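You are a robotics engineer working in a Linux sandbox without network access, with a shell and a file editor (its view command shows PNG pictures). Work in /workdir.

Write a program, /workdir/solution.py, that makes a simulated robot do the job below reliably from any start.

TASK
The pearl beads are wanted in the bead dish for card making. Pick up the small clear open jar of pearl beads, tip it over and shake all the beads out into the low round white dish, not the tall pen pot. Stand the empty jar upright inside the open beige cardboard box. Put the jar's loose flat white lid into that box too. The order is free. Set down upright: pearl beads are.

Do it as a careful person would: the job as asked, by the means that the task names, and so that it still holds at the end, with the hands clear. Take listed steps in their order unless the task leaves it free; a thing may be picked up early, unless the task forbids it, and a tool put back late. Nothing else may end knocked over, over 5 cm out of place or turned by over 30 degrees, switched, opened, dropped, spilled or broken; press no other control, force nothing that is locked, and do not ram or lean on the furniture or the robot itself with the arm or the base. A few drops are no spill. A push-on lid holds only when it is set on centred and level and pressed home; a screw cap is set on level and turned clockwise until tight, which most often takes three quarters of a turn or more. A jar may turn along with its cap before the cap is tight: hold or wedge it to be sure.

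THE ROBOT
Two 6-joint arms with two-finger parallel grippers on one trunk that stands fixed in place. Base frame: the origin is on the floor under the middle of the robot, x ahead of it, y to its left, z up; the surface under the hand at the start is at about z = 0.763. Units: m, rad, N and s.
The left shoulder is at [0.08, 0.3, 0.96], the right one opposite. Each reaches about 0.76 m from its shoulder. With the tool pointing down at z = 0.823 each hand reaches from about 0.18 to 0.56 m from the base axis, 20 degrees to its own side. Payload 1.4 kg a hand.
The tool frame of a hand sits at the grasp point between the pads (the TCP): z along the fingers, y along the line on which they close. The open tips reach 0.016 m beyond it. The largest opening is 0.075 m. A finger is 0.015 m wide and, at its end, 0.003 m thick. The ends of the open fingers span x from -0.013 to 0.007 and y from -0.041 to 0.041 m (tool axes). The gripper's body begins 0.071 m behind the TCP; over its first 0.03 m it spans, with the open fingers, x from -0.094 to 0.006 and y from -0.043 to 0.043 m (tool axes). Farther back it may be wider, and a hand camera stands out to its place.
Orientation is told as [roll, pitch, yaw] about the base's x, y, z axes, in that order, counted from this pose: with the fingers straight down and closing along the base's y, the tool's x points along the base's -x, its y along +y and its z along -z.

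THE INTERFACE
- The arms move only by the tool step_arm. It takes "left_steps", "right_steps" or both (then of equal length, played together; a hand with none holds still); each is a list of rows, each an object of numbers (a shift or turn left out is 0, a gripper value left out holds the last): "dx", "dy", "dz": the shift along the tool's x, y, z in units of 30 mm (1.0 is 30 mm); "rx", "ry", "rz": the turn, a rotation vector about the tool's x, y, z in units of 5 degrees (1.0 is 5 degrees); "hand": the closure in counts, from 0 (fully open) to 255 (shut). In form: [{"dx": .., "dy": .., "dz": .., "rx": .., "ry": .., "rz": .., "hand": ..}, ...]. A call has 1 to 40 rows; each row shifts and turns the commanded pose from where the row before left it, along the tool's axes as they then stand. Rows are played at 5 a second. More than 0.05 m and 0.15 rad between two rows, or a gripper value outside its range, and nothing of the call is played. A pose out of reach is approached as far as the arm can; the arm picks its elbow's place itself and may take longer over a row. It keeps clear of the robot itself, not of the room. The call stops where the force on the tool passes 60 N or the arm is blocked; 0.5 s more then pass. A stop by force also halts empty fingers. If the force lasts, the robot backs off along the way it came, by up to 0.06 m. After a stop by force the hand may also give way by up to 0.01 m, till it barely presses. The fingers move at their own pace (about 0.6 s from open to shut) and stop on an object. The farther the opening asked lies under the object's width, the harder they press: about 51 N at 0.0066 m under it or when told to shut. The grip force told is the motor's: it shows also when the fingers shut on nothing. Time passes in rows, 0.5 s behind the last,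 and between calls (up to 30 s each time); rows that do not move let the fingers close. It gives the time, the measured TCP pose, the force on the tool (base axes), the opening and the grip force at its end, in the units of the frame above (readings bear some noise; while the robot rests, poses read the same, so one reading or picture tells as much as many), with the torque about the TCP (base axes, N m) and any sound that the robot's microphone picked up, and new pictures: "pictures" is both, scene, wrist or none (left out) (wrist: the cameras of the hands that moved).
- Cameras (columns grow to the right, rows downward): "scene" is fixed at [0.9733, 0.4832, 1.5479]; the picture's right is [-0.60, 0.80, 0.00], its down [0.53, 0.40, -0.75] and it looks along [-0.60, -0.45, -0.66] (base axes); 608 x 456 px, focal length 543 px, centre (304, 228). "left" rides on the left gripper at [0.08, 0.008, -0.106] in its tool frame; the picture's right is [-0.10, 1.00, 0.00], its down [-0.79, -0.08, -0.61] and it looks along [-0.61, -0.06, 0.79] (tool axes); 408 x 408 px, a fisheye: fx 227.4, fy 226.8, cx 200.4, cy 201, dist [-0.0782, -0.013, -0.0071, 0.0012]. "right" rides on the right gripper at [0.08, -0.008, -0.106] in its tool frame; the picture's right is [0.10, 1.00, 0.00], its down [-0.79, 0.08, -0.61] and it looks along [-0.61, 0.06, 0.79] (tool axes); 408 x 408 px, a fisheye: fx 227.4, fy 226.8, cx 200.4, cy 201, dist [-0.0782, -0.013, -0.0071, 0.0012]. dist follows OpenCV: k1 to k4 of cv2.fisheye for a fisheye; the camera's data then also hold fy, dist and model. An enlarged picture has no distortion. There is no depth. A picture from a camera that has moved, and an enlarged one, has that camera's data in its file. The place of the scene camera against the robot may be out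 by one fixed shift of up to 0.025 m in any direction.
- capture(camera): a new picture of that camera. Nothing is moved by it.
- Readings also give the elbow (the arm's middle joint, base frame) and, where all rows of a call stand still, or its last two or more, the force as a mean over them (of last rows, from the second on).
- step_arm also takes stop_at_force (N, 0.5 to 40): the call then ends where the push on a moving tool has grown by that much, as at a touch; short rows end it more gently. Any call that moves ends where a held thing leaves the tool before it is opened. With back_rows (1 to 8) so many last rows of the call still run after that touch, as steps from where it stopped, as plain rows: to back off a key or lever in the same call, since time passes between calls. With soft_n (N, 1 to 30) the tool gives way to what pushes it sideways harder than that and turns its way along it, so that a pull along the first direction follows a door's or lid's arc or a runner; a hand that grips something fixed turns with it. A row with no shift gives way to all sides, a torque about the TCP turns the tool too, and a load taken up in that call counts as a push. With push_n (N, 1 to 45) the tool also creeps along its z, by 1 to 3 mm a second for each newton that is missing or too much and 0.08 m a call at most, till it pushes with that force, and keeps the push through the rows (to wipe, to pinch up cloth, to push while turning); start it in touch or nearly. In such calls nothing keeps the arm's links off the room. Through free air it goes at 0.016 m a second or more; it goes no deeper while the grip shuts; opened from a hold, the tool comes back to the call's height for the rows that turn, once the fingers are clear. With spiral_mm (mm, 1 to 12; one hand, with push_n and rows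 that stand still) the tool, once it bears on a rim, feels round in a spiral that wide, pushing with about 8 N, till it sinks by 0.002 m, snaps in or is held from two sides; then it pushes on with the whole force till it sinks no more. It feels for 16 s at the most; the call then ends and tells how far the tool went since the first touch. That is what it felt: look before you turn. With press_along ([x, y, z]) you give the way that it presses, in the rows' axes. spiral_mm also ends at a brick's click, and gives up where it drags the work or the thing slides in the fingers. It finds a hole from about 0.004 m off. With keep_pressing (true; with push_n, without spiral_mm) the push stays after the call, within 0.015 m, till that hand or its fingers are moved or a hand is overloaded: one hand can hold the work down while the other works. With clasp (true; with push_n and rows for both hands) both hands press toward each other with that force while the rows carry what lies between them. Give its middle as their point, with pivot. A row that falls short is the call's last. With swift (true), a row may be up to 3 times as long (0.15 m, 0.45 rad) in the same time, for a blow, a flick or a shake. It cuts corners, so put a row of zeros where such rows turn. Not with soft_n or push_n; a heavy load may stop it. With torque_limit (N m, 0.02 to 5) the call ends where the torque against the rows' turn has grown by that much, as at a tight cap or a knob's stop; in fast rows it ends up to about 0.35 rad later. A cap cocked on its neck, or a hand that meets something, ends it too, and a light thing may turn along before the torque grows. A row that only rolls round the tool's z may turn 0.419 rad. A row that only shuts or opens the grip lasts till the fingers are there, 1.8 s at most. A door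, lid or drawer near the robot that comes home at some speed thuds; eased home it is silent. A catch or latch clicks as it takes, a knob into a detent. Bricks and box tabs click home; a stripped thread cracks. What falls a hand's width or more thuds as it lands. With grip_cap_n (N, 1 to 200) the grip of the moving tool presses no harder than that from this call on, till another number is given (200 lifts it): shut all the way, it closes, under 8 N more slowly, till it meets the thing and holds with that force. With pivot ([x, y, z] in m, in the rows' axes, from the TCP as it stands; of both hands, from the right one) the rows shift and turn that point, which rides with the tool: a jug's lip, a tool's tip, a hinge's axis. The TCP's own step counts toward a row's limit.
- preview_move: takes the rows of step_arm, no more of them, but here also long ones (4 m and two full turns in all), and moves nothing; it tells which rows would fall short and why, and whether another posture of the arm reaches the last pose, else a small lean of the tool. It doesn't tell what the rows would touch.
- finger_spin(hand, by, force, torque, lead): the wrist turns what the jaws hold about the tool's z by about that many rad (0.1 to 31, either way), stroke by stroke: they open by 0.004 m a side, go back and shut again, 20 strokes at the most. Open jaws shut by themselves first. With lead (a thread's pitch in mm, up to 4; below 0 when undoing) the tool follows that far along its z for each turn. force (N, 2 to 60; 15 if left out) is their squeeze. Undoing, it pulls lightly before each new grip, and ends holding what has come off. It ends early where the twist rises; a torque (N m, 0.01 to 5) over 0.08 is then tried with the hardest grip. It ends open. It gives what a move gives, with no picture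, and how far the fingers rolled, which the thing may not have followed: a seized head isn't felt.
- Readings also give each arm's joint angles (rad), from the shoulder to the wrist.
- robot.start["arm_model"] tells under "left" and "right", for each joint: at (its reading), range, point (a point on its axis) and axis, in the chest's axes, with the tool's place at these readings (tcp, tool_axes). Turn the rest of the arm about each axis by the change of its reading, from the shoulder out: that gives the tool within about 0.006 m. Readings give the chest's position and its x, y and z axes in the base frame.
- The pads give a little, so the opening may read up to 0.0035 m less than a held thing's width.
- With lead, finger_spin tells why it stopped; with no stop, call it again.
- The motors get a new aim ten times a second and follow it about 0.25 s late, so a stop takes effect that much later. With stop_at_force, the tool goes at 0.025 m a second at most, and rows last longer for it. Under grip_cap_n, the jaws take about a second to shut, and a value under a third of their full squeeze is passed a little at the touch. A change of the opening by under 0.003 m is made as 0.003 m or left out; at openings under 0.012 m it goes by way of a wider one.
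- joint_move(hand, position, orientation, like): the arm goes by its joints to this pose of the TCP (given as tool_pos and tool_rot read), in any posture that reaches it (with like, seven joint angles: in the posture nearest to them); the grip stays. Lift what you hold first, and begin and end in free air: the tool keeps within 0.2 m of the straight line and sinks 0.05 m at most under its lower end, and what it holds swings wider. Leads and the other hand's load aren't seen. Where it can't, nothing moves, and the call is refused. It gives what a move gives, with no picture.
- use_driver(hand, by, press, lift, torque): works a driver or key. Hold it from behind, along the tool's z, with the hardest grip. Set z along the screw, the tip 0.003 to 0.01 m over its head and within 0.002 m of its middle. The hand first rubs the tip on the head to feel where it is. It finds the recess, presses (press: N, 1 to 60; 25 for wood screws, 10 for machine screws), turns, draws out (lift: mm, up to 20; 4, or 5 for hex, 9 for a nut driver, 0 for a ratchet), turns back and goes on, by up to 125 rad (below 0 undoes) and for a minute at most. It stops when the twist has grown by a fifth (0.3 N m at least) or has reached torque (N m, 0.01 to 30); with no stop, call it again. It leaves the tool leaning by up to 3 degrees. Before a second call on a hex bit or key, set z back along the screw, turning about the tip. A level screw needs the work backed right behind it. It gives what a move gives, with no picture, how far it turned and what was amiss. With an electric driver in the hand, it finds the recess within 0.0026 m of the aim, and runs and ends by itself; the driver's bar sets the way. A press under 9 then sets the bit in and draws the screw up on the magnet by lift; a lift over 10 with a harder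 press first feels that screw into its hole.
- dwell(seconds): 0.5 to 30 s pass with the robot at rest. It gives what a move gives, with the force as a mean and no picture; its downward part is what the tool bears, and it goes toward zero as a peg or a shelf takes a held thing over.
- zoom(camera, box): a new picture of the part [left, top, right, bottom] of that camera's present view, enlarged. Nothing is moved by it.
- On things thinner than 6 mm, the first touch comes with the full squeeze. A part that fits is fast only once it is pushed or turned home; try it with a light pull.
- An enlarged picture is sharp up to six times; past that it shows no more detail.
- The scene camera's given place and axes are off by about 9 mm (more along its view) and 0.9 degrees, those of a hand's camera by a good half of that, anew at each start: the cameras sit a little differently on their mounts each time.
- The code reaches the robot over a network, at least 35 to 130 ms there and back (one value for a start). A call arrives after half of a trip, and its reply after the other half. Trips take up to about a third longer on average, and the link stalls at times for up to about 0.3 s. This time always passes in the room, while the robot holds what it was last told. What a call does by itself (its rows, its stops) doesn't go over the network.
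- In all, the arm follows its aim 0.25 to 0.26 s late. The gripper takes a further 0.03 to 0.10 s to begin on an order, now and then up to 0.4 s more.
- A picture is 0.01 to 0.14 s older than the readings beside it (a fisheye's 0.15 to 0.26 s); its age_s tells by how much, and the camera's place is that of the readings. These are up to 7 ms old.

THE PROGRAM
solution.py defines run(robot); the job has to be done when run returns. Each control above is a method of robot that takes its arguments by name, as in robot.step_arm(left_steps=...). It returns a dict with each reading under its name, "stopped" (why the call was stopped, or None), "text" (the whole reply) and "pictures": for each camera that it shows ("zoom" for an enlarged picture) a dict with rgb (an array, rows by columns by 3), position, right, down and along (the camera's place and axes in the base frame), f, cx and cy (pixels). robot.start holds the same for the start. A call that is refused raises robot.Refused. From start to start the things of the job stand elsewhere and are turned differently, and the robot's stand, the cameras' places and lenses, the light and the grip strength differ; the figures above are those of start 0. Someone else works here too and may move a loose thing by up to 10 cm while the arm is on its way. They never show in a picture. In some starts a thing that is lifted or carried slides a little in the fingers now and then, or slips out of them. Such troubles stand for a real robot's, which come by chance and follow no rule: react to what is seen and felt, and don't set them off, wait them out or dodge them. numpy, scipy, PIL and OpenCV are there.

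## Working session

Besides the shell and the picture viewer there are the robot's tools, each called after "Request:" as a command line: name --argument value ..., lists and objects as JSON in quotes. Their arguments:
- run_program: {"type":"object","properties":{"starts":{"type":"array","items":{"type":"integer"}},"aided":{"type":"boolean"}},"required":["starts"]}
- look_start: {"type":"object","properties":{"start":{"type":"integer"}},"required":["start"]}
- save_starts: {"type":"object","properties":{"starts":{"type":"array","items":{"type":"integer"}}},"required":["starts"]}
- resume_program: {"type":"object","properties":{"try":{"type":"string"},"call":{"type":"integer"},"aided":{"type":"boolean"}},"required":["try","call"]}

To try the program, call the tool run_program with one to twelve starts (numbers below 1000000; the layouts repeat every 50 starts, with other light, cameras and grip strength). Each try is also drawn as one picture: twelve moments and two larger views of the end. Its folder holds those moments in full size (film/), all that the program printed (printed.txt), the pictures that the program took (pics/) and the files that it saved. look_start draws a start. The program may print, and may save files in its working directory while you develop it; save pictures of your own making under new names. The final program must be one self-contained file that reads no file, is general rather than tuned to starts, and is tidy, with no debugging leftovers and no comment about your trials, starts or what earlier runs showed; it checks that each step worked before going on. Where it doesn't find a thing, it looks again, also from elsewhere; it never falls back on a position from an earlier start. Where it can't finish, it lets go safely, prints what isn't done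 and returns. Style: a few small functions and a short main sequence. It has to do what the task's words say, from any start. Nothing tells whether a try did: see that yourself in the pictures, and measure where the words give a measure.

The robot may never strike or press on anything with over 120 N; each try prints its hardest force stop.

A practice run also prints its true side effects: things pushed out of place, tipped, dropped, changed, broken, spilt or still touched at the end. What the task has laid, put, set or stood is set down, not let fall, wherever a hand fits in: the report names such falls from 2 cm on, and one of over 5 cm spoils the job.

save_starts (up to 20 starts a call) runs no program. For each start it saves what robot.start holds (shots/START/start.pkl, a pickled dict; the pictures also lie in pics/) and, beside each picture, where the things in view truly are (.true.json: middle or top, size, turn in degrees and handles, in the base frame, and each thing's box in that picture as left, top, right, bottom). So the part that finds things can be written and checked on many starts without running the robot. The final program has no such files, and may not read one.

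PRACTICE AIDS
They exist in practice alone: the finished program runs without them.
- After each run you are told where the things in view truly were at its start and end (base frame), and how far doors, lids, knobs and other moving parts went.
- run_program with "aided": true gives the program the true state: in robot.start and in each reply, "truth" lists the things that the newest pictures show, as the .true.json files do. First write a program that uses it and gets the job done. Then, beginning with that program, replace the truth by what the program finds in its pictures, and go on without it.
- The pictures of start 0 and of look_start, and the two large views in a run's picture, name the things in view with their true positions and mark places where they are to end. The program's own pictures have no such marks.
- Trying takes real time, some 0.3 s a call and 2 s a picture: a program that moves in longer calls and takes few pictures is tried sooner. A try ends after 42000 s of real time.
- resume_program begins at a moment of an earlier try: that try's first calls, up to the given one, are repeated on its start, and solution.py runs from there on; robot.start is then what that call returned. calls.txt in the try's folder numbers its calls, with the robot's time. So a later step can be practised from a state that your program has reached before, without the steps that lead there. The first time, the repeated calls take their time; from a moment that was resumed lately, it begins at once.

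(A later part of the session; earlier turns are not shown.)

```bash
cd /workdir && wc -l dev/part_*.py dev/clean.py && cat dev/part_ctl.py
```

```text
   583 dev/part_ctl.py
   262 dev/part_plan.py
   195 dev/part_vis.py
  1040 dev/clean.py
  2080 total


# ---------------------------------------------------------------- the arms
class Trouble(Exception):
    """A step did not work."""


class Arm:
    """One arm, with its camera and what it holds."""

    def __init__(self, robot, hand):
        self.robot, self.hand, self.reading = robot, hand, robot.start
        self.held, self.hold, self.camera, self.camera_error = None, None, None, np.zeros(3)

    def read(self, key):
        return self.reading[f"{self.hand}_{key}"]

    def pose(self):
        return np.array(self.read("tool_pos")), Rotation.from_euler("xyz", self.read("tool_rot")).as_matrix() @ FINGERS_DOWN

    def held_frame(self):
        """Foot and axes of the held thing."""
        p, R = self.pose()
        axes = R @ self.hold[1].T
        return p - axes @ self.hold[0], axes

    def holding_pose(self, foot, heading):
        axes = turn("Z", heading)
        return foot[:3] + axes @ self.hold[0], axes @ self.hold[1]

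    def lean(self):
        """Which of the LEANS the fingers have against the held thing."""
        return abs(LEANS - np.degrees(np.arccos(-self.hold[1][2, 2]))).argmin()

    def play(self, rows, **options):
        for i in range(0, len(rows), 40):
            least = FIRM if self.read("grip_width") > FIRM else EMPTY
            self.reading = self.robot.step_arm(**{f"{self.hand}_steps": rows[i:i + 40]}, **options)
            if self.held and self.read("grip_width") <= least:
                raise Trouble(f"the {self.held} slipped")
            if self.reading["stopped"]:
                raise Trouble(f"the {self.hand} arm stopped: {self.reading['stopped']}")

    def follow(self, poses):
        (p, R), rows = self.pose(), []
        for next_p, next_R in poses:
            step = [*((next_p - p) @ R / 0.03), *Rotation.from_matrix(R.T @ next_R).as_rotvec(degrees=True) / 5]
            n = int(max(np.linalg.norm(step[:3]), np.linalg.norm(step[3:])) / 1.62) + 1
            rows += [dict(zip(("dx", "dy", "dz", "rx", "ry", "rz"), (float(s) / n for s in step)))] * n
            p, R = next_p, next_R
        self.play(rows)

    def go(self, p, R, step=0.03, within=0.01):
        """Moves in a line, gently at both ends, and makes up for what the soft joints fall short."""
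        shortfalls = []
        while len(shortfalls) < 4:
            here, axes = self.pose()
            first, last = (Rotation.from_matrix(M @ FINGERS_DOWN).as_euler("xyz") for M in (axes, R))
            n = int(1.57 * max(np.linalg.norm(p - here) / step, np.linalg.norm(last - first) / 0.13)) + 1
            shares = 0.5 - 0.5 * np.cos(np.pi * np.arange(1, n + 1) / n)
            self.follow([(here + s * (p - here), Rotation.from_euler("xyz", first + s * (last - first)).as_matrix() @ FINGERS_DOWN)
                         for s in shares])
            shortfalls.append(p - self.pose()[0])
            if np.linalg.norm(shortfalls[-1]) < within:
                return
            if np.linalg.norm(sum(shortfalls[1:]) / FRICTION_PLAY) > 1:  # held up by something: ease off
                return self.follow([(self.pose()[0] - np.clip(sum(shortfalls[1:]), -0.07, 0.07), R)])

    def go_near(self, p, R, **options):
        """Goes to p, or to the nearest place at that height that the arm reaches."""
        shifts = np.arange(-0.3, 0.101, 0.0025)
        ends = p + shifts[:, None] * turn("Z", bearing(self.hand, p))[:, 0]
        self.go(ends[(np.minimum(joint_room(self.hand, ends, R), 0.015) - 0.2 * abs(shifts)).argmax()], R, **options)

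    def lower(self, height, doubt):
        """Lowers the hand gently till it is borne; false if that is not within doubt of height."""
        while self.pose()[0][2] > height - doubt:
            p, R = self.pose()
            self.play([{}] * 10, push_n=2, press_along=[float(a) for a in -UP @ R])
            if p[2] - self.pose()[0][2] < 0.003:
                return abs(p[2] - height) < doubt
        return False

    def fingers(self, opening):
        self.play([{"hand": round(255 * (1 - opening / 0.075))}] * 2)

    def picture(self, blank_held=True, around=None):
        """The hand's view, enlarged if asked around a (point, half width in pixels), with hand and load blanked out."""
        p, R = self.pose()
        if around:
            u, v = project(self.camera, (around[0] - p) @ R + self.camera_error)
            box = [int(c + side * around[1]) for side in (-1, 1) for c in (u, v)]
            pic = self.robot.zoom(camera=self.hand, box=box)["pictures"]["zoom"]
        else:
            pic = self.robot.capture(camera=self.hand)["pictures"][self.hand]
        pic["position"] = pic["position"] - R @ self.camera_error
        free = np.full(pic["rgb"].shape[:2], bool(around), np.float32)
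        cv2.circle(free, (round(pic["cx"]), round(pic["cy"])), VIEW_RADIUS, 1, -1)
        balls = hand_shape(self.read("grip_width"))
        balls = balls[balls[:, 2] > -0.1]
        parts = [balls[balls[:, 1] > 0.025], balls[balls[:, 1] < -0.025], balls[balls[:, 2] < -0.07]]
        parts += [held_shape(self.held, self.hold)] if self.held and blank_held else []
        return blanked({**pic, "free": free}, [placed(part, p, R) for part in parts])

    def calibrate(self):
        """Finds how the camera sits on its mount, by the open fingers."""
        self.camera = seen_from(self.robot.capture(camera=self.hand)["pictures"][self.hand], *self.pose())
        pose, share = fit(self.camera, edge_field(self.camera), "fingers", np.zeros(6), [0.005, 0.005, 0.005, 0, 0, 0])
        if share > SEEN:
            self.camera_error = pose[:3]


def park(arm, wide=False):
    """Takes a hand up and out of the way, with what it holds upright."""
    p, R = arm.pose()
    if p[2] < 0.89:
        arm.go_near(p + (0.9 - p[2]) * way_out(R), R, step=0.015)
    heading = np.sign(BASES[arm.hand][1]) * (72 if wide else 35)
    place = BASES[arm.hand] + turn("Z", heading) @ ([0.36, 0, -0.02] if wide else [0.24, 0, 0.02])
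    R = turn("Z", heading) @ (arm.hold[1] if arm.held else FINGERS_DOWN)
    arm.go(place + (0.1 if wide else 0.24) * (R[:, 2] + UP) * [1, 1, -0.4], R, 0.045, 0.03)


def make_room_for(arms, hand):
    """Parks the other arm, and returns this hand's."""
    arm, other = arms if arms[0].hand == hand else arms[::-1]
    park(other)
    return arm


def look_at(arms, point, view=0):
    """Takes a free hand to where its camera looks down on a point, and returns that arm. Views differ in their side."""
    free = [arm for arm in arms if not arm.held]
    arm = min(free, key=lambda arm: np.linalg.norm(point - BASES[arm.hand]))
    aside = 40 * view * np.sign(BASES[arm.hand][1])
    R = grip_pose("lid", point, bearing(arm.hand, point) - aside, LEANS)[1]
    p = point + (0.14 + 0.03 * abs(view)) * UP - 0.09 * R[..., 2] * [1, 1, 0]
    i = np.minimum(joint_room(arm.hand, p, R), 0.1).argmax()
    make_room_for(arms, arm.hand).go_near(p[i], R[i], step=0.04)
    return arm


# ---------------------------------------------------------------- finding things
class Table:
    """What is known of the things. A place is (x, y, z of the foot, yaw), as the arms reckon."""

    def __init__(self):
        self.world, self.spots, self.beads_left, self.pours, self.jar_leans = {}, None, True, 0, False
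        self.scene_error, self.landmark, self.ruled_out, self.unchecked = np.zeros(3), None, {}, set()

    @property
    def full(self):
        """Whether the jar is still to be poured from."""
        return self.beads_left and self.pours < 3

    def note(self, name, place):
        """Takes a new place for a thing; the box takes along what is in it."""
        if name == "box" and name in self.world:
            old = self.world[name]
            yaw = (place[3] - old[3] + 90) % 180 - 90
            for other in ("jar", "lid"):
                if in_box(other, self.world):
                    self.world[other][:3] = place[:3] + turn("Z", yaw) @ (self.world[other] - old)[:3]
            place = np.r_[place[:3], old[3] + yaw]
        self.world[name] = place[:4].copy()

    def note_released(self, name, foot):
        """Takes the place where a thing has left the hand; in the box, that still needs a look."""
        self.world[name] = np.r_[foot, 0]
        if name == "jar":
            self.jar_leans = False
        if in_box(name, self.world):
            self.unchecked.add(name)

    def shift(self, by):
        """Follows the arms' own error of position, which is the same for all things near by."""
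        self.scene_error += by
        for place in [*self.world.values(), *self.spots]:
            place[:3] += by


def spread_of(name, doubt, tilt):
    return [doubt, doubt, min(doubt, 0.011), 3.5 * (name == "box"), tilt, tilt]


def close_up(robot, pic, name, guess):
    """Fits a thing in an enlarged part of the scene picture."""
    u, v = project(pic, guess[:3] + HEIGHT[name] / 2 * UP)
    half = max(38, (0.17 if name == "box" else 0.075) * pic["f"] / np.linalg.norm(guess[:3] - pic["position"]))
    rows, columns = pic["rgb"].shape[:2]
    if not (0 < u < columns and 0 < v < rows):
        return guess, 0
    box = np.clip([u - half, v - half, u + half, v + half], 0, [columns, rows] * 2)
    zoom = robot.zoom(camera="scene", box=[int(b) for b in box])["pictures"]["zoom"]
    return fit(zoom, edge_field(zoom), name, guess, spread_of(name, 0.01, 0))


def survey(robot, table, names, found):
    """Adds the things that the scene camera shows to found, at the places that it tells."""
    pic = robot.capture(camera="scene")["pictures"]["scene"]
    field = edge_field(pic)

    def on_table(pose):
        ray = pose[:3] - pic["position"]
        return np.r_[pic["position"] + ray * (WORK_AREA[0][2] - pic["position"][2]) / ray[2], pose[3]]

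    for name in names:
        guesses, last = candidates(pic, field, name, WORK_AREA), None
        if name in table.world:
            last = np.r_[table.world[name] - np.r_[table.scene_error, 0], 0, 0]
            guesses.append(last)
        taken = {**found, name: table.ruled_out[name]} if name in table.ruled_out else found
        options = sorted((fit(pic, field, name, guess, spread_of(name, 0.005, 0)) for guess in guesses), key=lambda o: -o[1])
        best = SEEN
        for guess in [guess for guess, _ in options if distance(guess[:3] + 0.005 * UP, taken) > 0.012][:3]:
            pose, share = close_up(robot, pic, name, guess)
            moved = last is not None and np.linalg.norm((on_table(pose) - last[:4])[:2]) > 0.03
            if share > (SURE if moved else best):
                best, found[name] = share, on_table(pose)
            if best > SURE:
                break


def levelled(arm, pose):
    """Things stand level, so the tilt seen in a pose is the hand's own error: takes it out of the place."""
    tcp = arm.pose()[0]
    return np.r_[tcp + (pose[:3] - tcp) @ turn("XY", pose[4:]), pose[3:]]


def sight(arm, pic, name, place, doubt):
    """Pose and support of a thing within about doubt of place, in the hand's picture."""
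    field = edge_field(pic)
    pose, share = fit(pic, field, name, np.r_[place[:4], 0, 0], spread_of(name, doubt, 3))
    if name == "dish":  # its rings can be taken for one another, which puts it too far or too near
        ray = np.r_[pose[:3] + HEIGHT[name] * UP - pic["position"], 0, 0, 0]
        pose, share = max((fit(pic, field, name, pose * [1, 1, 1, 0, 0, 0] + k * ray, spread_of(name, 0.003, 2.5))
                           for k in (-0.2, -0.1, 0, 0.1)), key=lambda o: o[1] - 2 * abs(o[0][2] - place[2]) - 6e-4 * o[0][4:] @ o[0][4:])
    return levelled(arm, pose), share


def search(arm, pic, name, area):
    """The same for a thing anywhere in an area."""
    options = [sight(arm, pic, name, guess, 0.01) for guess in candidates(pic, edge_field(pic), name, area, 4)]
    return max(options, key=lambda o: o[1], default=(None, 0))


def look_around(arms, table):
    """Finds what stands on the table: by the scene camera, again with the arms farther off, then by the hands."""
    held, world, found = [arm.held for arm in arms], table.world, {}
    names = [name for name in ("box", "dish", "jar", "lid") if name not in held and not in_box(name, world)]
    for wide in (False, True):
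        if any(name not in found and not (wide and name in world) for name in names):
            for arm in arms:
                park(arm, wide)
            survey(arms[0].robot, table, [name for name in names if name not in found], found)
    if table.landmark in found:
        table.shift((world[table.landmark] - found[table.landmark])[:3] - table.scene_error)
    table.landmark = None
    for name, place in found.items():
        table.note(name, place + np.r_[table.scene_error, 0])
    lookouts = [world["box"][:3]] if "box" in world else []
    for point in lookouts + [WORK_AREA[0] + [x, y, 0] for x, y in ((0, 0.12), (-0.08, 0.32), (0.1, -0.05), (-0.08, -0.28))]:
        missing = [name for name in names if name not in world]
        if missing:
            arm = look_at(arms, point)
            pic = arm.picture()
            for name in missing:
                place, share = search(arm, pic, name, (point, 0.2, 0.2))
                if share > SURE:
                    table.note(name, place)
    if any(name not in world for name in names):
        table.ruled_out.clear()
        raise Trouble("not found: " + ", ".join(name for name in names if name not in world))
    if table.spots is None:
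        table.spots = spots_between(world)


def home_in(arm, table, name, doubt):
    """Measures a thing's place with the hand's camera, and returns the tilt that it seems to have."""
    pic, old = arm.picture(), table.world[name].copy()
    place, share = sight(arm, pic, name, old, doubt)
    if share < SURE and doubt > 0.01:
        place, share = max((place, share), search(arm, pic, name, (old[:3], 0.13, 0.13)), key=lambda o: o[1])
    if share < SEEN:
        if doubt > 0.01:
            table.ruled_out[name] = table.world.pop(name) - np.r_[table.scene_error, 0]
        raise Trouble(f"the {name} is not where it was")
    if np.linalg.norm(place[:2] - old[:2]) > 0.03:
        table.note(name, place)
        table.landmark = name
        raise Trouble(f"the {name} stands elsewhere")
    table.shift(place[:3] - old[:3])
    table.note(name, place)
    return place[4:]


def check_hold(arm):
    """Looks whether the held thing has slid in the fingers, and follows it."""
    pic = seen_from(arm.picture(blank_held=False), *arm.held_frame())
    field = edge_field(pic)
    _, unmoved = fit(pic, field, arm.held, np.zeros(6), [0.0012, 0.001, 0.001, 0, 1.2, 2.5])
    pose, moved = fit(pic, field, arm.held, np.zeros(6), [0.006, 0.001, 0.006, 0, 1.2, 5])
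    if moved > unmoved + 0.02 + 5 * np.linalg.norm(pose[:3]) + 0.006 * abs(pose[5]):
        tilt = turn("XY", pose[4:])
        arm.hold = (arm.hold[0] - pose[:3]) @ tilt, tilt.T @ arm.hold[1] if abs(pose[5]) > 8 else arm.hold[1]


# ---------------------------------------------------------------- handling
def pick(arms, table, name):
    """Picks a thing up, with the hand and grip that suit what follows, and returns that arm."""
    world = table.world
    margin, hand, lean = plan_grip(name, world, table.spots, table.full)
    if margin < HOPELESS + 0.005:
        home_in(look_at(arms, world[name][:3]), table, name, 0.02)
        table.landmark = name
        raise Trouble(f"the {name} seems out of reach")
    arm = make_room_for(arms, hand)

    def best_grip():
        margins, headings = rate_grips(hand, name, [world[name]], world)
        return margins[0, lean], headings[0, lean]

    p, R = grip_pose(name, world[name][:3], best_grip()[1], LEANS[lean])
    arm.go_near(p + (HOVER + 0.01) * way_out(R), R, step=0.035)
    vertical = turn("XY", home_in(arm, table, name, 0.02))[:, 2]
    margin, heading = best_grip()
    if margin < -0.008:
        table.landmark = name
        raise Trouble(f"no safe grip on the {name}")
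    axes = turn("Z", heading)
    levelling = axes @ turn("X", -np.degrees(vertical @ axes[:, 1])) @ axes.T
    grip, R = grip_pose(name, np.zeros(3), heading, LEANS[lean])
    arm.go_near(world[name][:3] + grip + HOVER * way_out(R), levelling @ R, step=0.02)
    edge_on = name == "lid" and LEANS[lean] >= 40  # from so low the camera would not see the lid's top
    for rise, doubt in ((0.017 + HEIGHT[name] / 2, 0.008), (0.018 if edge_on else 0.006, 0.004)):
        arm.go(world[name][:3] + grip + rise * way_out(R), levelling @ R, 0.012, 0.003)
        home_in(arm, table, name, doubt)
    arm.go(world[name][:3] + grip, levelling @ R, 0.008, 0.002)
    p, R = arm.pose()
    if np.linalg.norm(world[name][:3] + grip - p) > 0.012:
        raise Trouble(f"the hand does not get to the {name}")
    arm.fingers(0)
    if not FIRM < arm.read("grip_width") < 0.063:
        raise Trouble(f"the fingers missed the {name}")
    arm.held, arm.hold = name, ((p - world[name][:3]) @ axes * [1, 0, 1], axes.T @ levelling.T @ R)
    arm.go_near(p + HOVER * way_out(R), R, step=0.012)
    check_hold(arm)
    return arm


def let_go(arm):
    """Opens the fingers a little, draws them up and away, and opens them fully."""
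    arm.held = None
    arm.fingers(0.069)
    p, R = arm.pose()
    arm.go_near(p + HOVER * way_out(R), R, step=0.012)
    arm.fingers(0.075)


def set_down(arm, table, spot, heading, doubt):
    """Sets the held thing on a spot, feeling for the surface."""
    p, R = arm.holding_pose(spot, heading)
    arm.go_near(p + HOVER * way_out(R), R, within=0.005)
    arm.go(p + 0.06 * way_out(R), R, 0.012, 0.003)
    arm.go(p + doubt * UP, R, 0.012, 0.006)
    if not arm.lower(p[2], doubt):
        raise Trouble(f"the {arm.held} does not come to rest where it should")
    table.note_released(arm.held, arm.held_frame()[0])
    let_go(arm)


def put(arm, table):
    """Sets the held thing into the box, or on the way to its aim where a new grip is needed."""
    name, world = arm.held, table.world
    margin, spot, heading = plan_put(arm.hand, arm.lean(), name, world, table.spots, table.full)
    if in_box(name, {**world, name: spot}):
        p, R = arm.holding_pose(spot, heading)
        arm.go_near(p + HOVER * way_out(R) + 0.02 * UP - 0.1 * R[:, 2] * [1, 1, 0], R)
        check_hold(arm)
        home_in(arm, table, "box", 0.015)
        margin, spot, heading = plan_put(arm.hand, arm.lean(), name, world, table.spots, table.full)
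    if margin < -0.008:
        raise Trouble(f"no safe place for the {name}")
    set_down(arm, table, spot, heading, 0.018 if in_box(name, {**world, name: spot}) else 0.028)
    if not in_box(name, world):
        home_in(arm, table, name, 0.008)


def put_aside(arm, table):
    """Sets the held thing on the nearest free place of the table, however it hangs in the fingers."""
    below = np.r_[arm.held_frame()[0][:2], table.spots[0, 2]]
    spots = np.vstack([table.spots, table.world[arm.held][:3]])
    margins, headings = rate_table(arm.held, table.world, spots, {hand: 1 for hand in BASES})[1][arm.hand]
    i = (np.minimum(margins[:, arm.lean()], 0.015) - 0.04 * np.linalg.norm(spots - below, axis=1)).argmax()
    set_down(arm, table, spots[i], headings[i, arm.lean()], 0.052)


class PourPath:
    """The poses of one pour, which follow what is learnt of the dish's place and of the grip."""

    def __init__(self, arm, table):
        self.arm, self.world, self.first_world = arm, table.world, dict(table.world)
        _, self.toward, self.spin = plan_pour(arm.hand, table.world, arm.hold)

    def between(self, first, last, shift=0):
        p, R, _ = pour_poses({**self.first_world, **self.world}, self.arm.hold, self.toward, self.spin)
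        step = 1 if last >= first else -1
        return [(p[i, 0] + shift, R[i, 0]) for i in range(first // 5, last // 5 + step, step)]

    def at(self, tilt, shift=0):
        return self.between(tilt, tilt, shift)[0]


def take_aim(arm, table, path):
    """Tips the jar part way beside the dish and measures the dish from there; returns the tilt that it seems to have."""
    beside = beyond_dish(path.toward)
    arm.follow(path.between(5, LOOK_TILT, beside))
    check_hold(arm)
    for doubt in (0.02, 0.007):
        arm.go(*path.at(LOOK_TILT, beside), 0.012)
        seeming_tilt = home_in(arm, table, "dish", doubt)
    if min(joint_room(arm.hand, p, R) for p, R in path.between(LOOK_TILT, FULL_TILT)) < 0:
        raise Trouble("the arm can't follow this pour")
    return seeming_tilt


def tip_over(arm, table, path, seeming_tilt):
    """Tips the jar slowly, and keeps its lip over the dish by what shows of that through the jar."""
    arm.go(*path.at(LOOK_TILT), 0.012, 0.004)
    arm.follow(path.between(LOOK_TILT + 5, 65))
    for tilt in range(70, FULL_TILT + 1, 5):
        arm.go(*path.at(tilt), 0.005, 0.005)
        if 80 <= tilt <= 100:
            dish = table.world["dish"]
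            pic = arm.picture(blank_held=False, around=(dish[:3] + HEIGHT["dish"] * UP, 75))
            pose, share = fit(pic, edge_field(pic), "dish", np.r_[dish, seeming_tilt], [0.007, 0.007, 0.004, 0, 1.5, 1.5])
            if share > GLIMPSED:
                table.shift((levelled(arm, pose)[:3] - dish[:3]) * [0.45, 0.45, 0.2])
            elif tilt == 80:
                raise Trouble("the dish is not under the jar")


def sees_bead(arm):
    """Whether a bead lies in the low corner of the tipped jar."""
    foot, axes = arm.held_frame()
    axes = axes @ turn("Z", np.degrees(np.arctan2(-axes[2, 1], -axes[2, 0])))
    pic = arm.picture(blank_held=False, around=(foot + axes @ [0.02, 0, 0.008], 55))
    return bead_likeness(seen_from(pic, foot, axes)) > 0.38


def shake_out(arm, path):
    """Shakes the tipped jar, then rocks it to give the last beads a run over its shoulder; true if it is then empty."""
    for swing in np.outer([0.01, 0.012], turn("Z", path.toward)[:, 0]):
        arm.follow([path.at(FULL_TILT, swing), path.at(FULL_TILT, -swing)] * 3 + [path.at(FULL_TILT)])
    higher = 0.005 * UP
    arm.follow(path.between(FULL_TILT - 5, 75, higher))
    for rest in (75, 80, 70):
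        for _ in range(2):
            arm.follow(path.between(90, 120, higher)[::3])
            arm.follow(path.between(115, rest, higher))
        check_hold(arm)
        if not sees_bead(arm):
            return True
    return False


def tip_back(arm, path):
    """Rights the jar along the pouring path, so that the lip stays over the dish while beads may still come."""
    (p, R), poses = arm.pose(), path.between(0, FULL_TILT)
    i = np.argmax([np.trace(axes.T @ R) for _, axes in poses])
    rises = np.interp(POUR_TILTS, [0, 90, FULL_TILT], [0.02, 0.01, 0])[:, None] * UP
    arm.follow([(q + p - poses[i][0] + rises[k], axes) for k, (q, axes) in enumerate(poses[:i + 1])][::-1])


def pour(arm, table):
    """Empties the held jar into the dish."""
    path = PourPath(arm, table)
    arm.go(*path.at(0, beyond_dish(path.toward)), 0.02)
    try:
        tip_over(arm, table, path, take_aim(arm, table, path))
        table.beads_left = not shake_out(arm, path)
        table.pours += 1
    finally:
        if arm.read("grip_width") > EMPTY:
            tip_back(arm, path)


def can_pour(arm, table):
    """Whether the present grip serves for pouring about as well as a new one would."""
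    margin = plan_pour(arm.hand, table.world, arm.hold)[0]
    return margin >= AMPLE or margin + 0.004 >= plan_put(arm.hand, arm.lean(), "jar", table.world, table.spots, True)[0]


def check_places(arms, table):
    """Looks at the things that left the hand in or over the box; what is not seen there is looked for anew."""
    world, doubtful = table.world, set(table.unchecked)
    for view in (0, 1, -1):
        if not doubtful:
            break
        arm = look_at(arms, world["box"][:3], view)
        floor_tilt = home_in(arm, table, "box", 0.015)
        pic = arm.picture()
        pic = blanked(pic, near_walls(world["box"], pic["position"]))
        for name in list(doubtful):
            place, share = sight(arm, pic, name, world[name], 0.012)
            if share > SEEN:
                table.note(name, place)
                table.unchecked.discard(name)
                if name == "jar":
                    table.jar_leans = np.linalg.norm(place[4:] - floor_tilt) > UPRIGHT
                if name == "lid" or not table.jar_leans:
                    doubtful.remove(name)
        park(arm)
    for name in table.unchecked:
        del world[name]
    table.unchecked.clear()
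    if doubtful:
        raise Trouble("not seen level in the box: " + ", ".join(doubtful))


def recover(arms, table):
    """Opens the fingers that hold nothing, and sets down what is no longer held firmly."""
    for arm in arms:
        arm.reading = arm.robot.dwell(seconds=0.5)
        if arm.held and arm.read("grip_width") <= EMPTY:
            table.note_released(arm.held, np.r_[arm.held_frame()[0][:2], table.spots[0, 2]])
            arm.held = None
        if not arm.held:
            arm.fingers(0.075)
        elif arm.read("grip_width") <= FIRM:
            put_aside(arm, table)


def unfinished(arms, table):
    """The things that are not yet seen to be in the box for good."""
    in_hand_or_doubt = {arm.held for arm in arms} | table.unchecked | ({"jar"} if table.full or table.jar_leans else set())
    return [name for name in ("lid", "jar") if name in in_hand_or_doubt or not in_box(name, table.world)]


def next_step(arms, table):
    """Takes the lid, or else the jar, one move nearer to its end."""
    look_around(arms, table)
    names = unfinished(arms, table)
    if names and not table.unchecked:
        arm = next((arm for arm in arms if arm.held), None) or pick(arms, table, names[0])
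        while arm.held == "jar" and table.full and can_pour(arm, table):
            pour(arm, table)
        put(arm, table)
    check_places(arms, table)


def clear_hands(arms, table):
    """Sets down what is still held, and takes the hands away."""
    for arm in arms:
        if arm.held:
            put_aside(arm, table)
        park(arm)


def attempt(robot, step, *arguments):
    """Runs a step, and tells whether it went without trouble."""
    try:
        step(*arguments)
        return True
    except (Trouble, robot.Refused) as trouble:
        print("Trouble:", trouble)
        return False


def run(robot):
    arms, table = [Arm(robot, hand) for hand in BASES], Table()
    for arm in arms:
        arm.calibrate()
    went_well = True
    for _ in range(MOST_STEPS):
        went_well = attempt(robot, next_step if went_well else recover, arms, table)
        if not unfinished(arms, table):
            break
    attempt(robot, clear_hands, arms, table)
    if table.beads_left:
        print("Not done: emptying the jar into the dish")
    for name in unfinished(arms, table):
        print(f"Not done: putting the {name} into the box")
```

```bash
cd /workdir && cat dev/build.sh dev/hooks.py dev/faults2.py dev/s.sh dev/su2.sh dev/ed.py dev/fin.py
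```

```text
cd /workdir; cat dev/part_plan.py dev/part_vis.py dev/part_ctl.py > dev/clean.py; cat dev/clean.py dev/hooks.py > solution.py; python -c "import ast;ast.parse(open('solution.py').read())"


# ================= development hooks
import pickle, traceback, time, sys
LOG, LINES, ARMS, LIPS = [], [], [], []
STATE = dict(truth={}, reading=None, call=0)
_NAMES = {'pearl beads jar': 'jar', 'bead dish': 'dish', 'jar lid': 'lid', 'card box': 'box'}
np.set_printoptions(precision=3, suppress=True, linewidth=200)
_print = print
def say(*a, loud=False):
    line = f"#{STATE['call']} " + ' '.join(str(x) for x in a); LINES.append(('! ' if loud else '  ') + line)
    if loud: _print(line[:150])
def print(*a): say(*a, loud=True)
def mm(v): return np.round(np.asarray(v, float) * 1000).astype(int).tolist()
def true_place(n):
    t = STATE['truth'].get(n)
    return t and np.array([*t['centre'][:2], t['foot_top_z'][0]])
class _Spy:
    def __init__(s, r): s._r = r; s.start = r.start; s.Refused = r.Refused; s._note(r.start)
    def _note(s, r):
        if 'left_tool_pos' in r: STATE['reading'] = {k: v for k, v in r.items() if k not in ('pictures', 'text', 'truth')}
        for t in r.get('truth', []):
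            if t['name'] in _NAMES and 'centre' in t:
                n = _NAMES[t['name']]; old = STATE['truth'].get(n); STATE['truth'][n] = t
                if old and np.linalg.norm(np.subtract(old['centre'], t['centre'])) > 0.0025 and not any(a.held == n for a in ARMS):
                    say('[truth]', n, 'moved by', mm(np.subtract(t['centre'], old['centre'])), 'tilt', t.get('tilt'))
    def __getattr__(s, k):
        f = getattr(s._r, k)
        def g(*a, **kw):
            r = f(*a, **kw); STATE['call'] += 1; s._note(r)
            if r.get('stopped') and 'stop_at_force' not in kw: say('[stopped]', r['stopped'])
            for line in r.get('text', '').split('\n'):
                if 'sound' in line or 'heard' in line or 'micro' in line or 'short' in line: say('[text]', line[:200])
            if k == 'step_arm': LOG.append(dict(kind='move', id=STATE['call'], reading=STATE['reading'], kw=kw))
            if 'pictures' in r and r['pictures'] and k in ('capture', 'zoom'):
                for p in r['pictures'].values(): p['id'] = STATE['call']; LOG.append(dict(kind='pic', pic=dict(p), id=STATE['call'], reading=STATE['reading'], truth=dict(STATE['truth']), holds={a.hand: a.hold for a in ARMS if a.held}))
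            return r
        return g
def wrap(owner, name):
    def deco(g):
        old = owner[name] if isinstance(owner, dict) else getattr(owner, name)
        new = lambda *a, **k: g(old, *a, **k)
        owner.__setitem__(name, new) if isinstance(owner, dict) else setattr(owner, name, new)
    return deco
G = globals()
@wrap(Arm, '__init__')
def _(old, s, *a): old(s, *a); ARMS.append(s)
def callers():
    return [f.name for f in traceback.extract_stack() if f.name not in ('_', '<lambda>', '<genexpr>', '<listcomp>', 'callers')][::-1]
@wrap(G, 'fit')
def _(old, pic, field, name, guess, spread):
    pose, share = old(pic, field, name, guess, spread); who = callers()[:3]
    LOG.append(dict(kind='fit', who=who[0], by=who, id=pic.get('id'), cam={k: v for k, v in pic.items() if k not in ('rgb', 'free')}, free=np.packbits(pic['free'] > 0.5) if 'free' in pic else None,
                    name=name, guess=np.array(guess), spread=spread, pose=pose, share=share, truth=dict(STATE['truth']), reading=STATE['reading']))
    if who[0] != 'survey' and 'search' not in who and not (name == 'dish' and spread[0] == 0.003):
        t = true_place(name); off = f'off {mm(pose[:3] - t)}' if t is not None and who[0] in ('close_up', 'sight') else ''
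        say('<'.join(who), name, f'{share:.2f} d={mm((pose - guess)[:3])} {np.round(pose[3:], 1)}', off)
    return pose, share
@wrap(G, 'sight')
def _(old, arm, pic, name, place, doubt):
    r = old(arm, pic, name, place, doubt); t = true_place(name)
    if name == 'dish' or 'search' in callers()[:2]: say('  =>', callers()[1], name, round(r[1], 2), 'd', mm(r[0][:3] - place[:3]), 'off', t is not None and mm(r[0][:3] - t))
    return r
@wrap(Arm, 'fingers')
def _(old, s, o):
    old(s, o); say(f"t={s.reading['time_s']} fingers {s.hand} {o} w={s.read('grip_width')} F={s.read('contact_force')}")
@wrap(Arm, 'follow')
def _(old, s, poses):
    room = joint_room(s.hand, np.array([p for p, R in poses]), np.array([R for p, R in poses]))
    if room.min() < -0.02: say('[reach]', '<'.join(callers()[:3]), s.hand, np.round(room.min(), 2), 'end', np.round(room[-1], 2))
    old(s, poses)
    if callers()[0] == 'shake_out' and len(poses) == 11: say('pre'); sees_bead(s)
    if 'tip_over' in callers()[:2] and s.held == 'jar' and STATE['truth']:
        j, d, ax = STATE['truth']['jar'], STATE['truth']['dish'], s.held_frame()[1][:, 2]; a = np.radians(j['tilt']); u = ax * [1, 1, 0] / (np.hypot(*ax[:2]) + 1e-9)
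        lip = np.subtract(j['centre'], d['centre']) + 0.033 * (u * np.sin(a) + UP * np.cos(a)) + 0.025 * (u * np.cos(a) - UP * np.sin(a)) - 0.023 * UP
        if j['tilt'] > 85: LIPS.append((j['tilt'], *mm([lip @ u, lip @ np.cross(UP, u), lip[2]])))
@wrap(Arm, 'go')
def _(old, s, p, R, step=0.03, within=0.01):
    old(s, p, R, step, within)
    if np.linalg.norm(s.pose()[0] - p) > within + 0.004: say('[unmet]', callers()[0], mm(s.pose()[0] - p), 'F', s.read('contact_force'))
@wrap(Arm, 'lower')
def _(old, s, h, d):
    z = s.pose()[0][2]; r = old(s, h, d)
    say('lower', s.held, 'dz', mm(s.pose()[0][2] - z), 'vs expected', mm(s.pose()[0][2] - h), r, 'F', s.read('contact_force'), 'true over table', STATE['truth'] and mm(true_place(s.held)[2] - true_place('dish')[2]), 'tilt', STATE['truth'].get(s.held, {}).get('tilt'))
    return r
@wrap(G, 'check_hold')
def _(old, s):
    h = s.hold; old(s)
    if h is not s.hold: say('[slid]', s.held, mm(h[0] - s.hold[0]), 'tilt', np.round(np.degrees(np.arccos(-s.hold[1][2, 2]) - np.arccos(-h[1][2, 2])), 1))
    if STATE['truth']:
        t = STATE['truth'][s.held]; f, ax = s.held_frame(); say('  hold', s.held, 'bel-true', mm(f + ax[:, 2] * HEIGHT[s.held] / 2 - t['centre']), 'tilt bel', round(np.degrees(np.arccos(ax[2, 2]))), 'true', t.get('tilt'))
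TABLES = []
@wrap(Table, '__init__')
def _(old, s): old(s); TABLES.append(s)
for _n in ('plan_grip', 'plan_put'):
    @wrap(G, _n)
    def _(old, *a, _n=_n):
        r = old(*a); say(_n, [x for x in a if isinstance(x, str)], mm(r[0]), *r[1:]); return r
@wrap(G, 'pour')
def _(old, arm, table):
    say('POUR', arm.hand, table.pours, plan_pour(arm.hand, table.world, arm.hold))
    try: return old(arm, table)
    finally: say('LIPS', [min(LIPS, key=lambda l: abs(l[0] - t)) for t in (100, 115, 130)] if LIPS else ''); LIPS.clear()
@wrap(G, 'bead_likeness')
def _(old, pic):
    r = old(pic); say('bead likeness', round(float(r), 2)); LOG.append(dict(kind='bead', id=pic['id'], cam={k: v for k, v in pic.items() if k not in ('rgb', 'free')}, value=r)); return r
@wrap(G, 'run')
def _(old, robot):
    spy = _Spy(robot)
    try:
        old(spy); pic = spy.capture(camera='scene')['pictures']['scene']
        for n in ('jar', 'dish'):
            if n in TABLES[0].world:
                u, v = project(pic, TABLES[0].world[n][:3] - TABLES[0].scene_error + 0.03 * UP); u, v = int(np.clip(u, 45, 563)), int(np.clip(v, 45, 411))
                cv2.imwrite(f'end_{n}.png', spy.zoom(camera='scene', box=[u - 45, v - 45, u + 45, v + 45])['pictures']['zoom']['rgb'][..., ::-1])
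    except Exception: _print(traceback.format_exc()[-900:]); LINES.append(traceback.format_exc())
    for e in LOG:
        if e['kind'] == 'pic': e['pic']['rgb'] = cv2.imencode('.png', e['pic']['rgb'])[1]
    pickle.dump(LOG, open('log.pkl', 'wb')); open('detail.txt', 'w').write('\n'.join(LINES) + '\n')

# ================= the jar is aimed at the lid's edge once (development only)
ONCE = [1]
@wrap(G, 'set_down')
def _(old, arm, table, spot, heading, doubt):
    if arm.held == 'jar' and ONCE and in_box('jar', {**table.world, 'jar': spot}):
        ONCE.clear(); d = (spot - table.world['lid'][:3]) * [1, 1, 0]; say('planned gap', mm(np.linalg.norm(d) - 0.0585), loud=True)
        spot = spot - d + d / np.linalg.norm(d) * 0.046
    return old(arm, table, spot, heading, doubt)
s () 
{ 
    awk -v a=$2 -v b=$3 '{n=$0; sub(/^[! ] #/,"",n); n=n+0; if(n>=a&&n<=b) print}' runs/$1/detail.txt | sed 's/ 0\. \+/ /; s/, /,/g' | cut -c1-125;
    echo
}
cd /workdir; bash dev/su.sh runs/$1_* | grep -v "reach\]\|text\]\|lower " | sed 's/\[truth\] //; s/ moved by//; s/ tilt 0$//; s/Trouble: the //; s/bead likeness/b/' | tr '\n' ' ' | sed 's/== runs/\n/g'; echo; grep -c "reach\]" runs/$1_*/detail.txt | grep -v ":0" | tr '\n' ' '; grep -h "lower " runs/$1_*/detail.txt | sed 's/ F \[[^]]*\]//' | awk '{printf "%s %s/%s/%s; ", substr($3,1,1),$8,$13,$15}'
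def rep(f,*pairs):
    s=open('dev/'+f).read()
    for a,b in zip(pairs[::2],pairs[1::2]):
        assert s.count(a)==1,(s.count(a),a)
        s=s.replace(a,b)
    open('dev/'+f,'w').write(s)
def between(f,a,b,new):
    s=open('dev/'+f).read(); i=s.index(a); j=s.index(b,i) if b else len(s)
    open('dev/'+f,'w').write(s[:i]+new+s[j:])
# hook-less runs: bead-check zoom, last hand view of the box, last film frame -> dev/out/s.png
exec(open('dev/lg.py').read())
import glob,json
rows=[]; H=300
for r in sys.argv[1:]:
    P=sorted(glob.glob(r+'/pics/*.png'))
    z=[p for p in P if 'zoom' in p and json.load(open(p[:-3]+'json'))['position'][2]<1.1][-1]
    h=cv2.imread([p for p in P if 'left' in p or 'right' in p][-1])[40:300,74:334]
    f=cv2.imread(sorted(glob.glob(r+'/film/*.png'))[-1])[:,70:570]
    im=np.hstack([cv2.resize(x,(round(H*x.shape[1]/x.shape[0]),H),interpolation=cv2.INTER_AREA) for x in (cv2.resize(cv2.imread(z),(408,408)),h,f)])
    cv2.putText(im,r.split('start')[-1],(5,20),0,0.7,(0,255,255),2); rows.append(im)
cv2.imwrite('dev/out/s.png',mont(rows,2))
```

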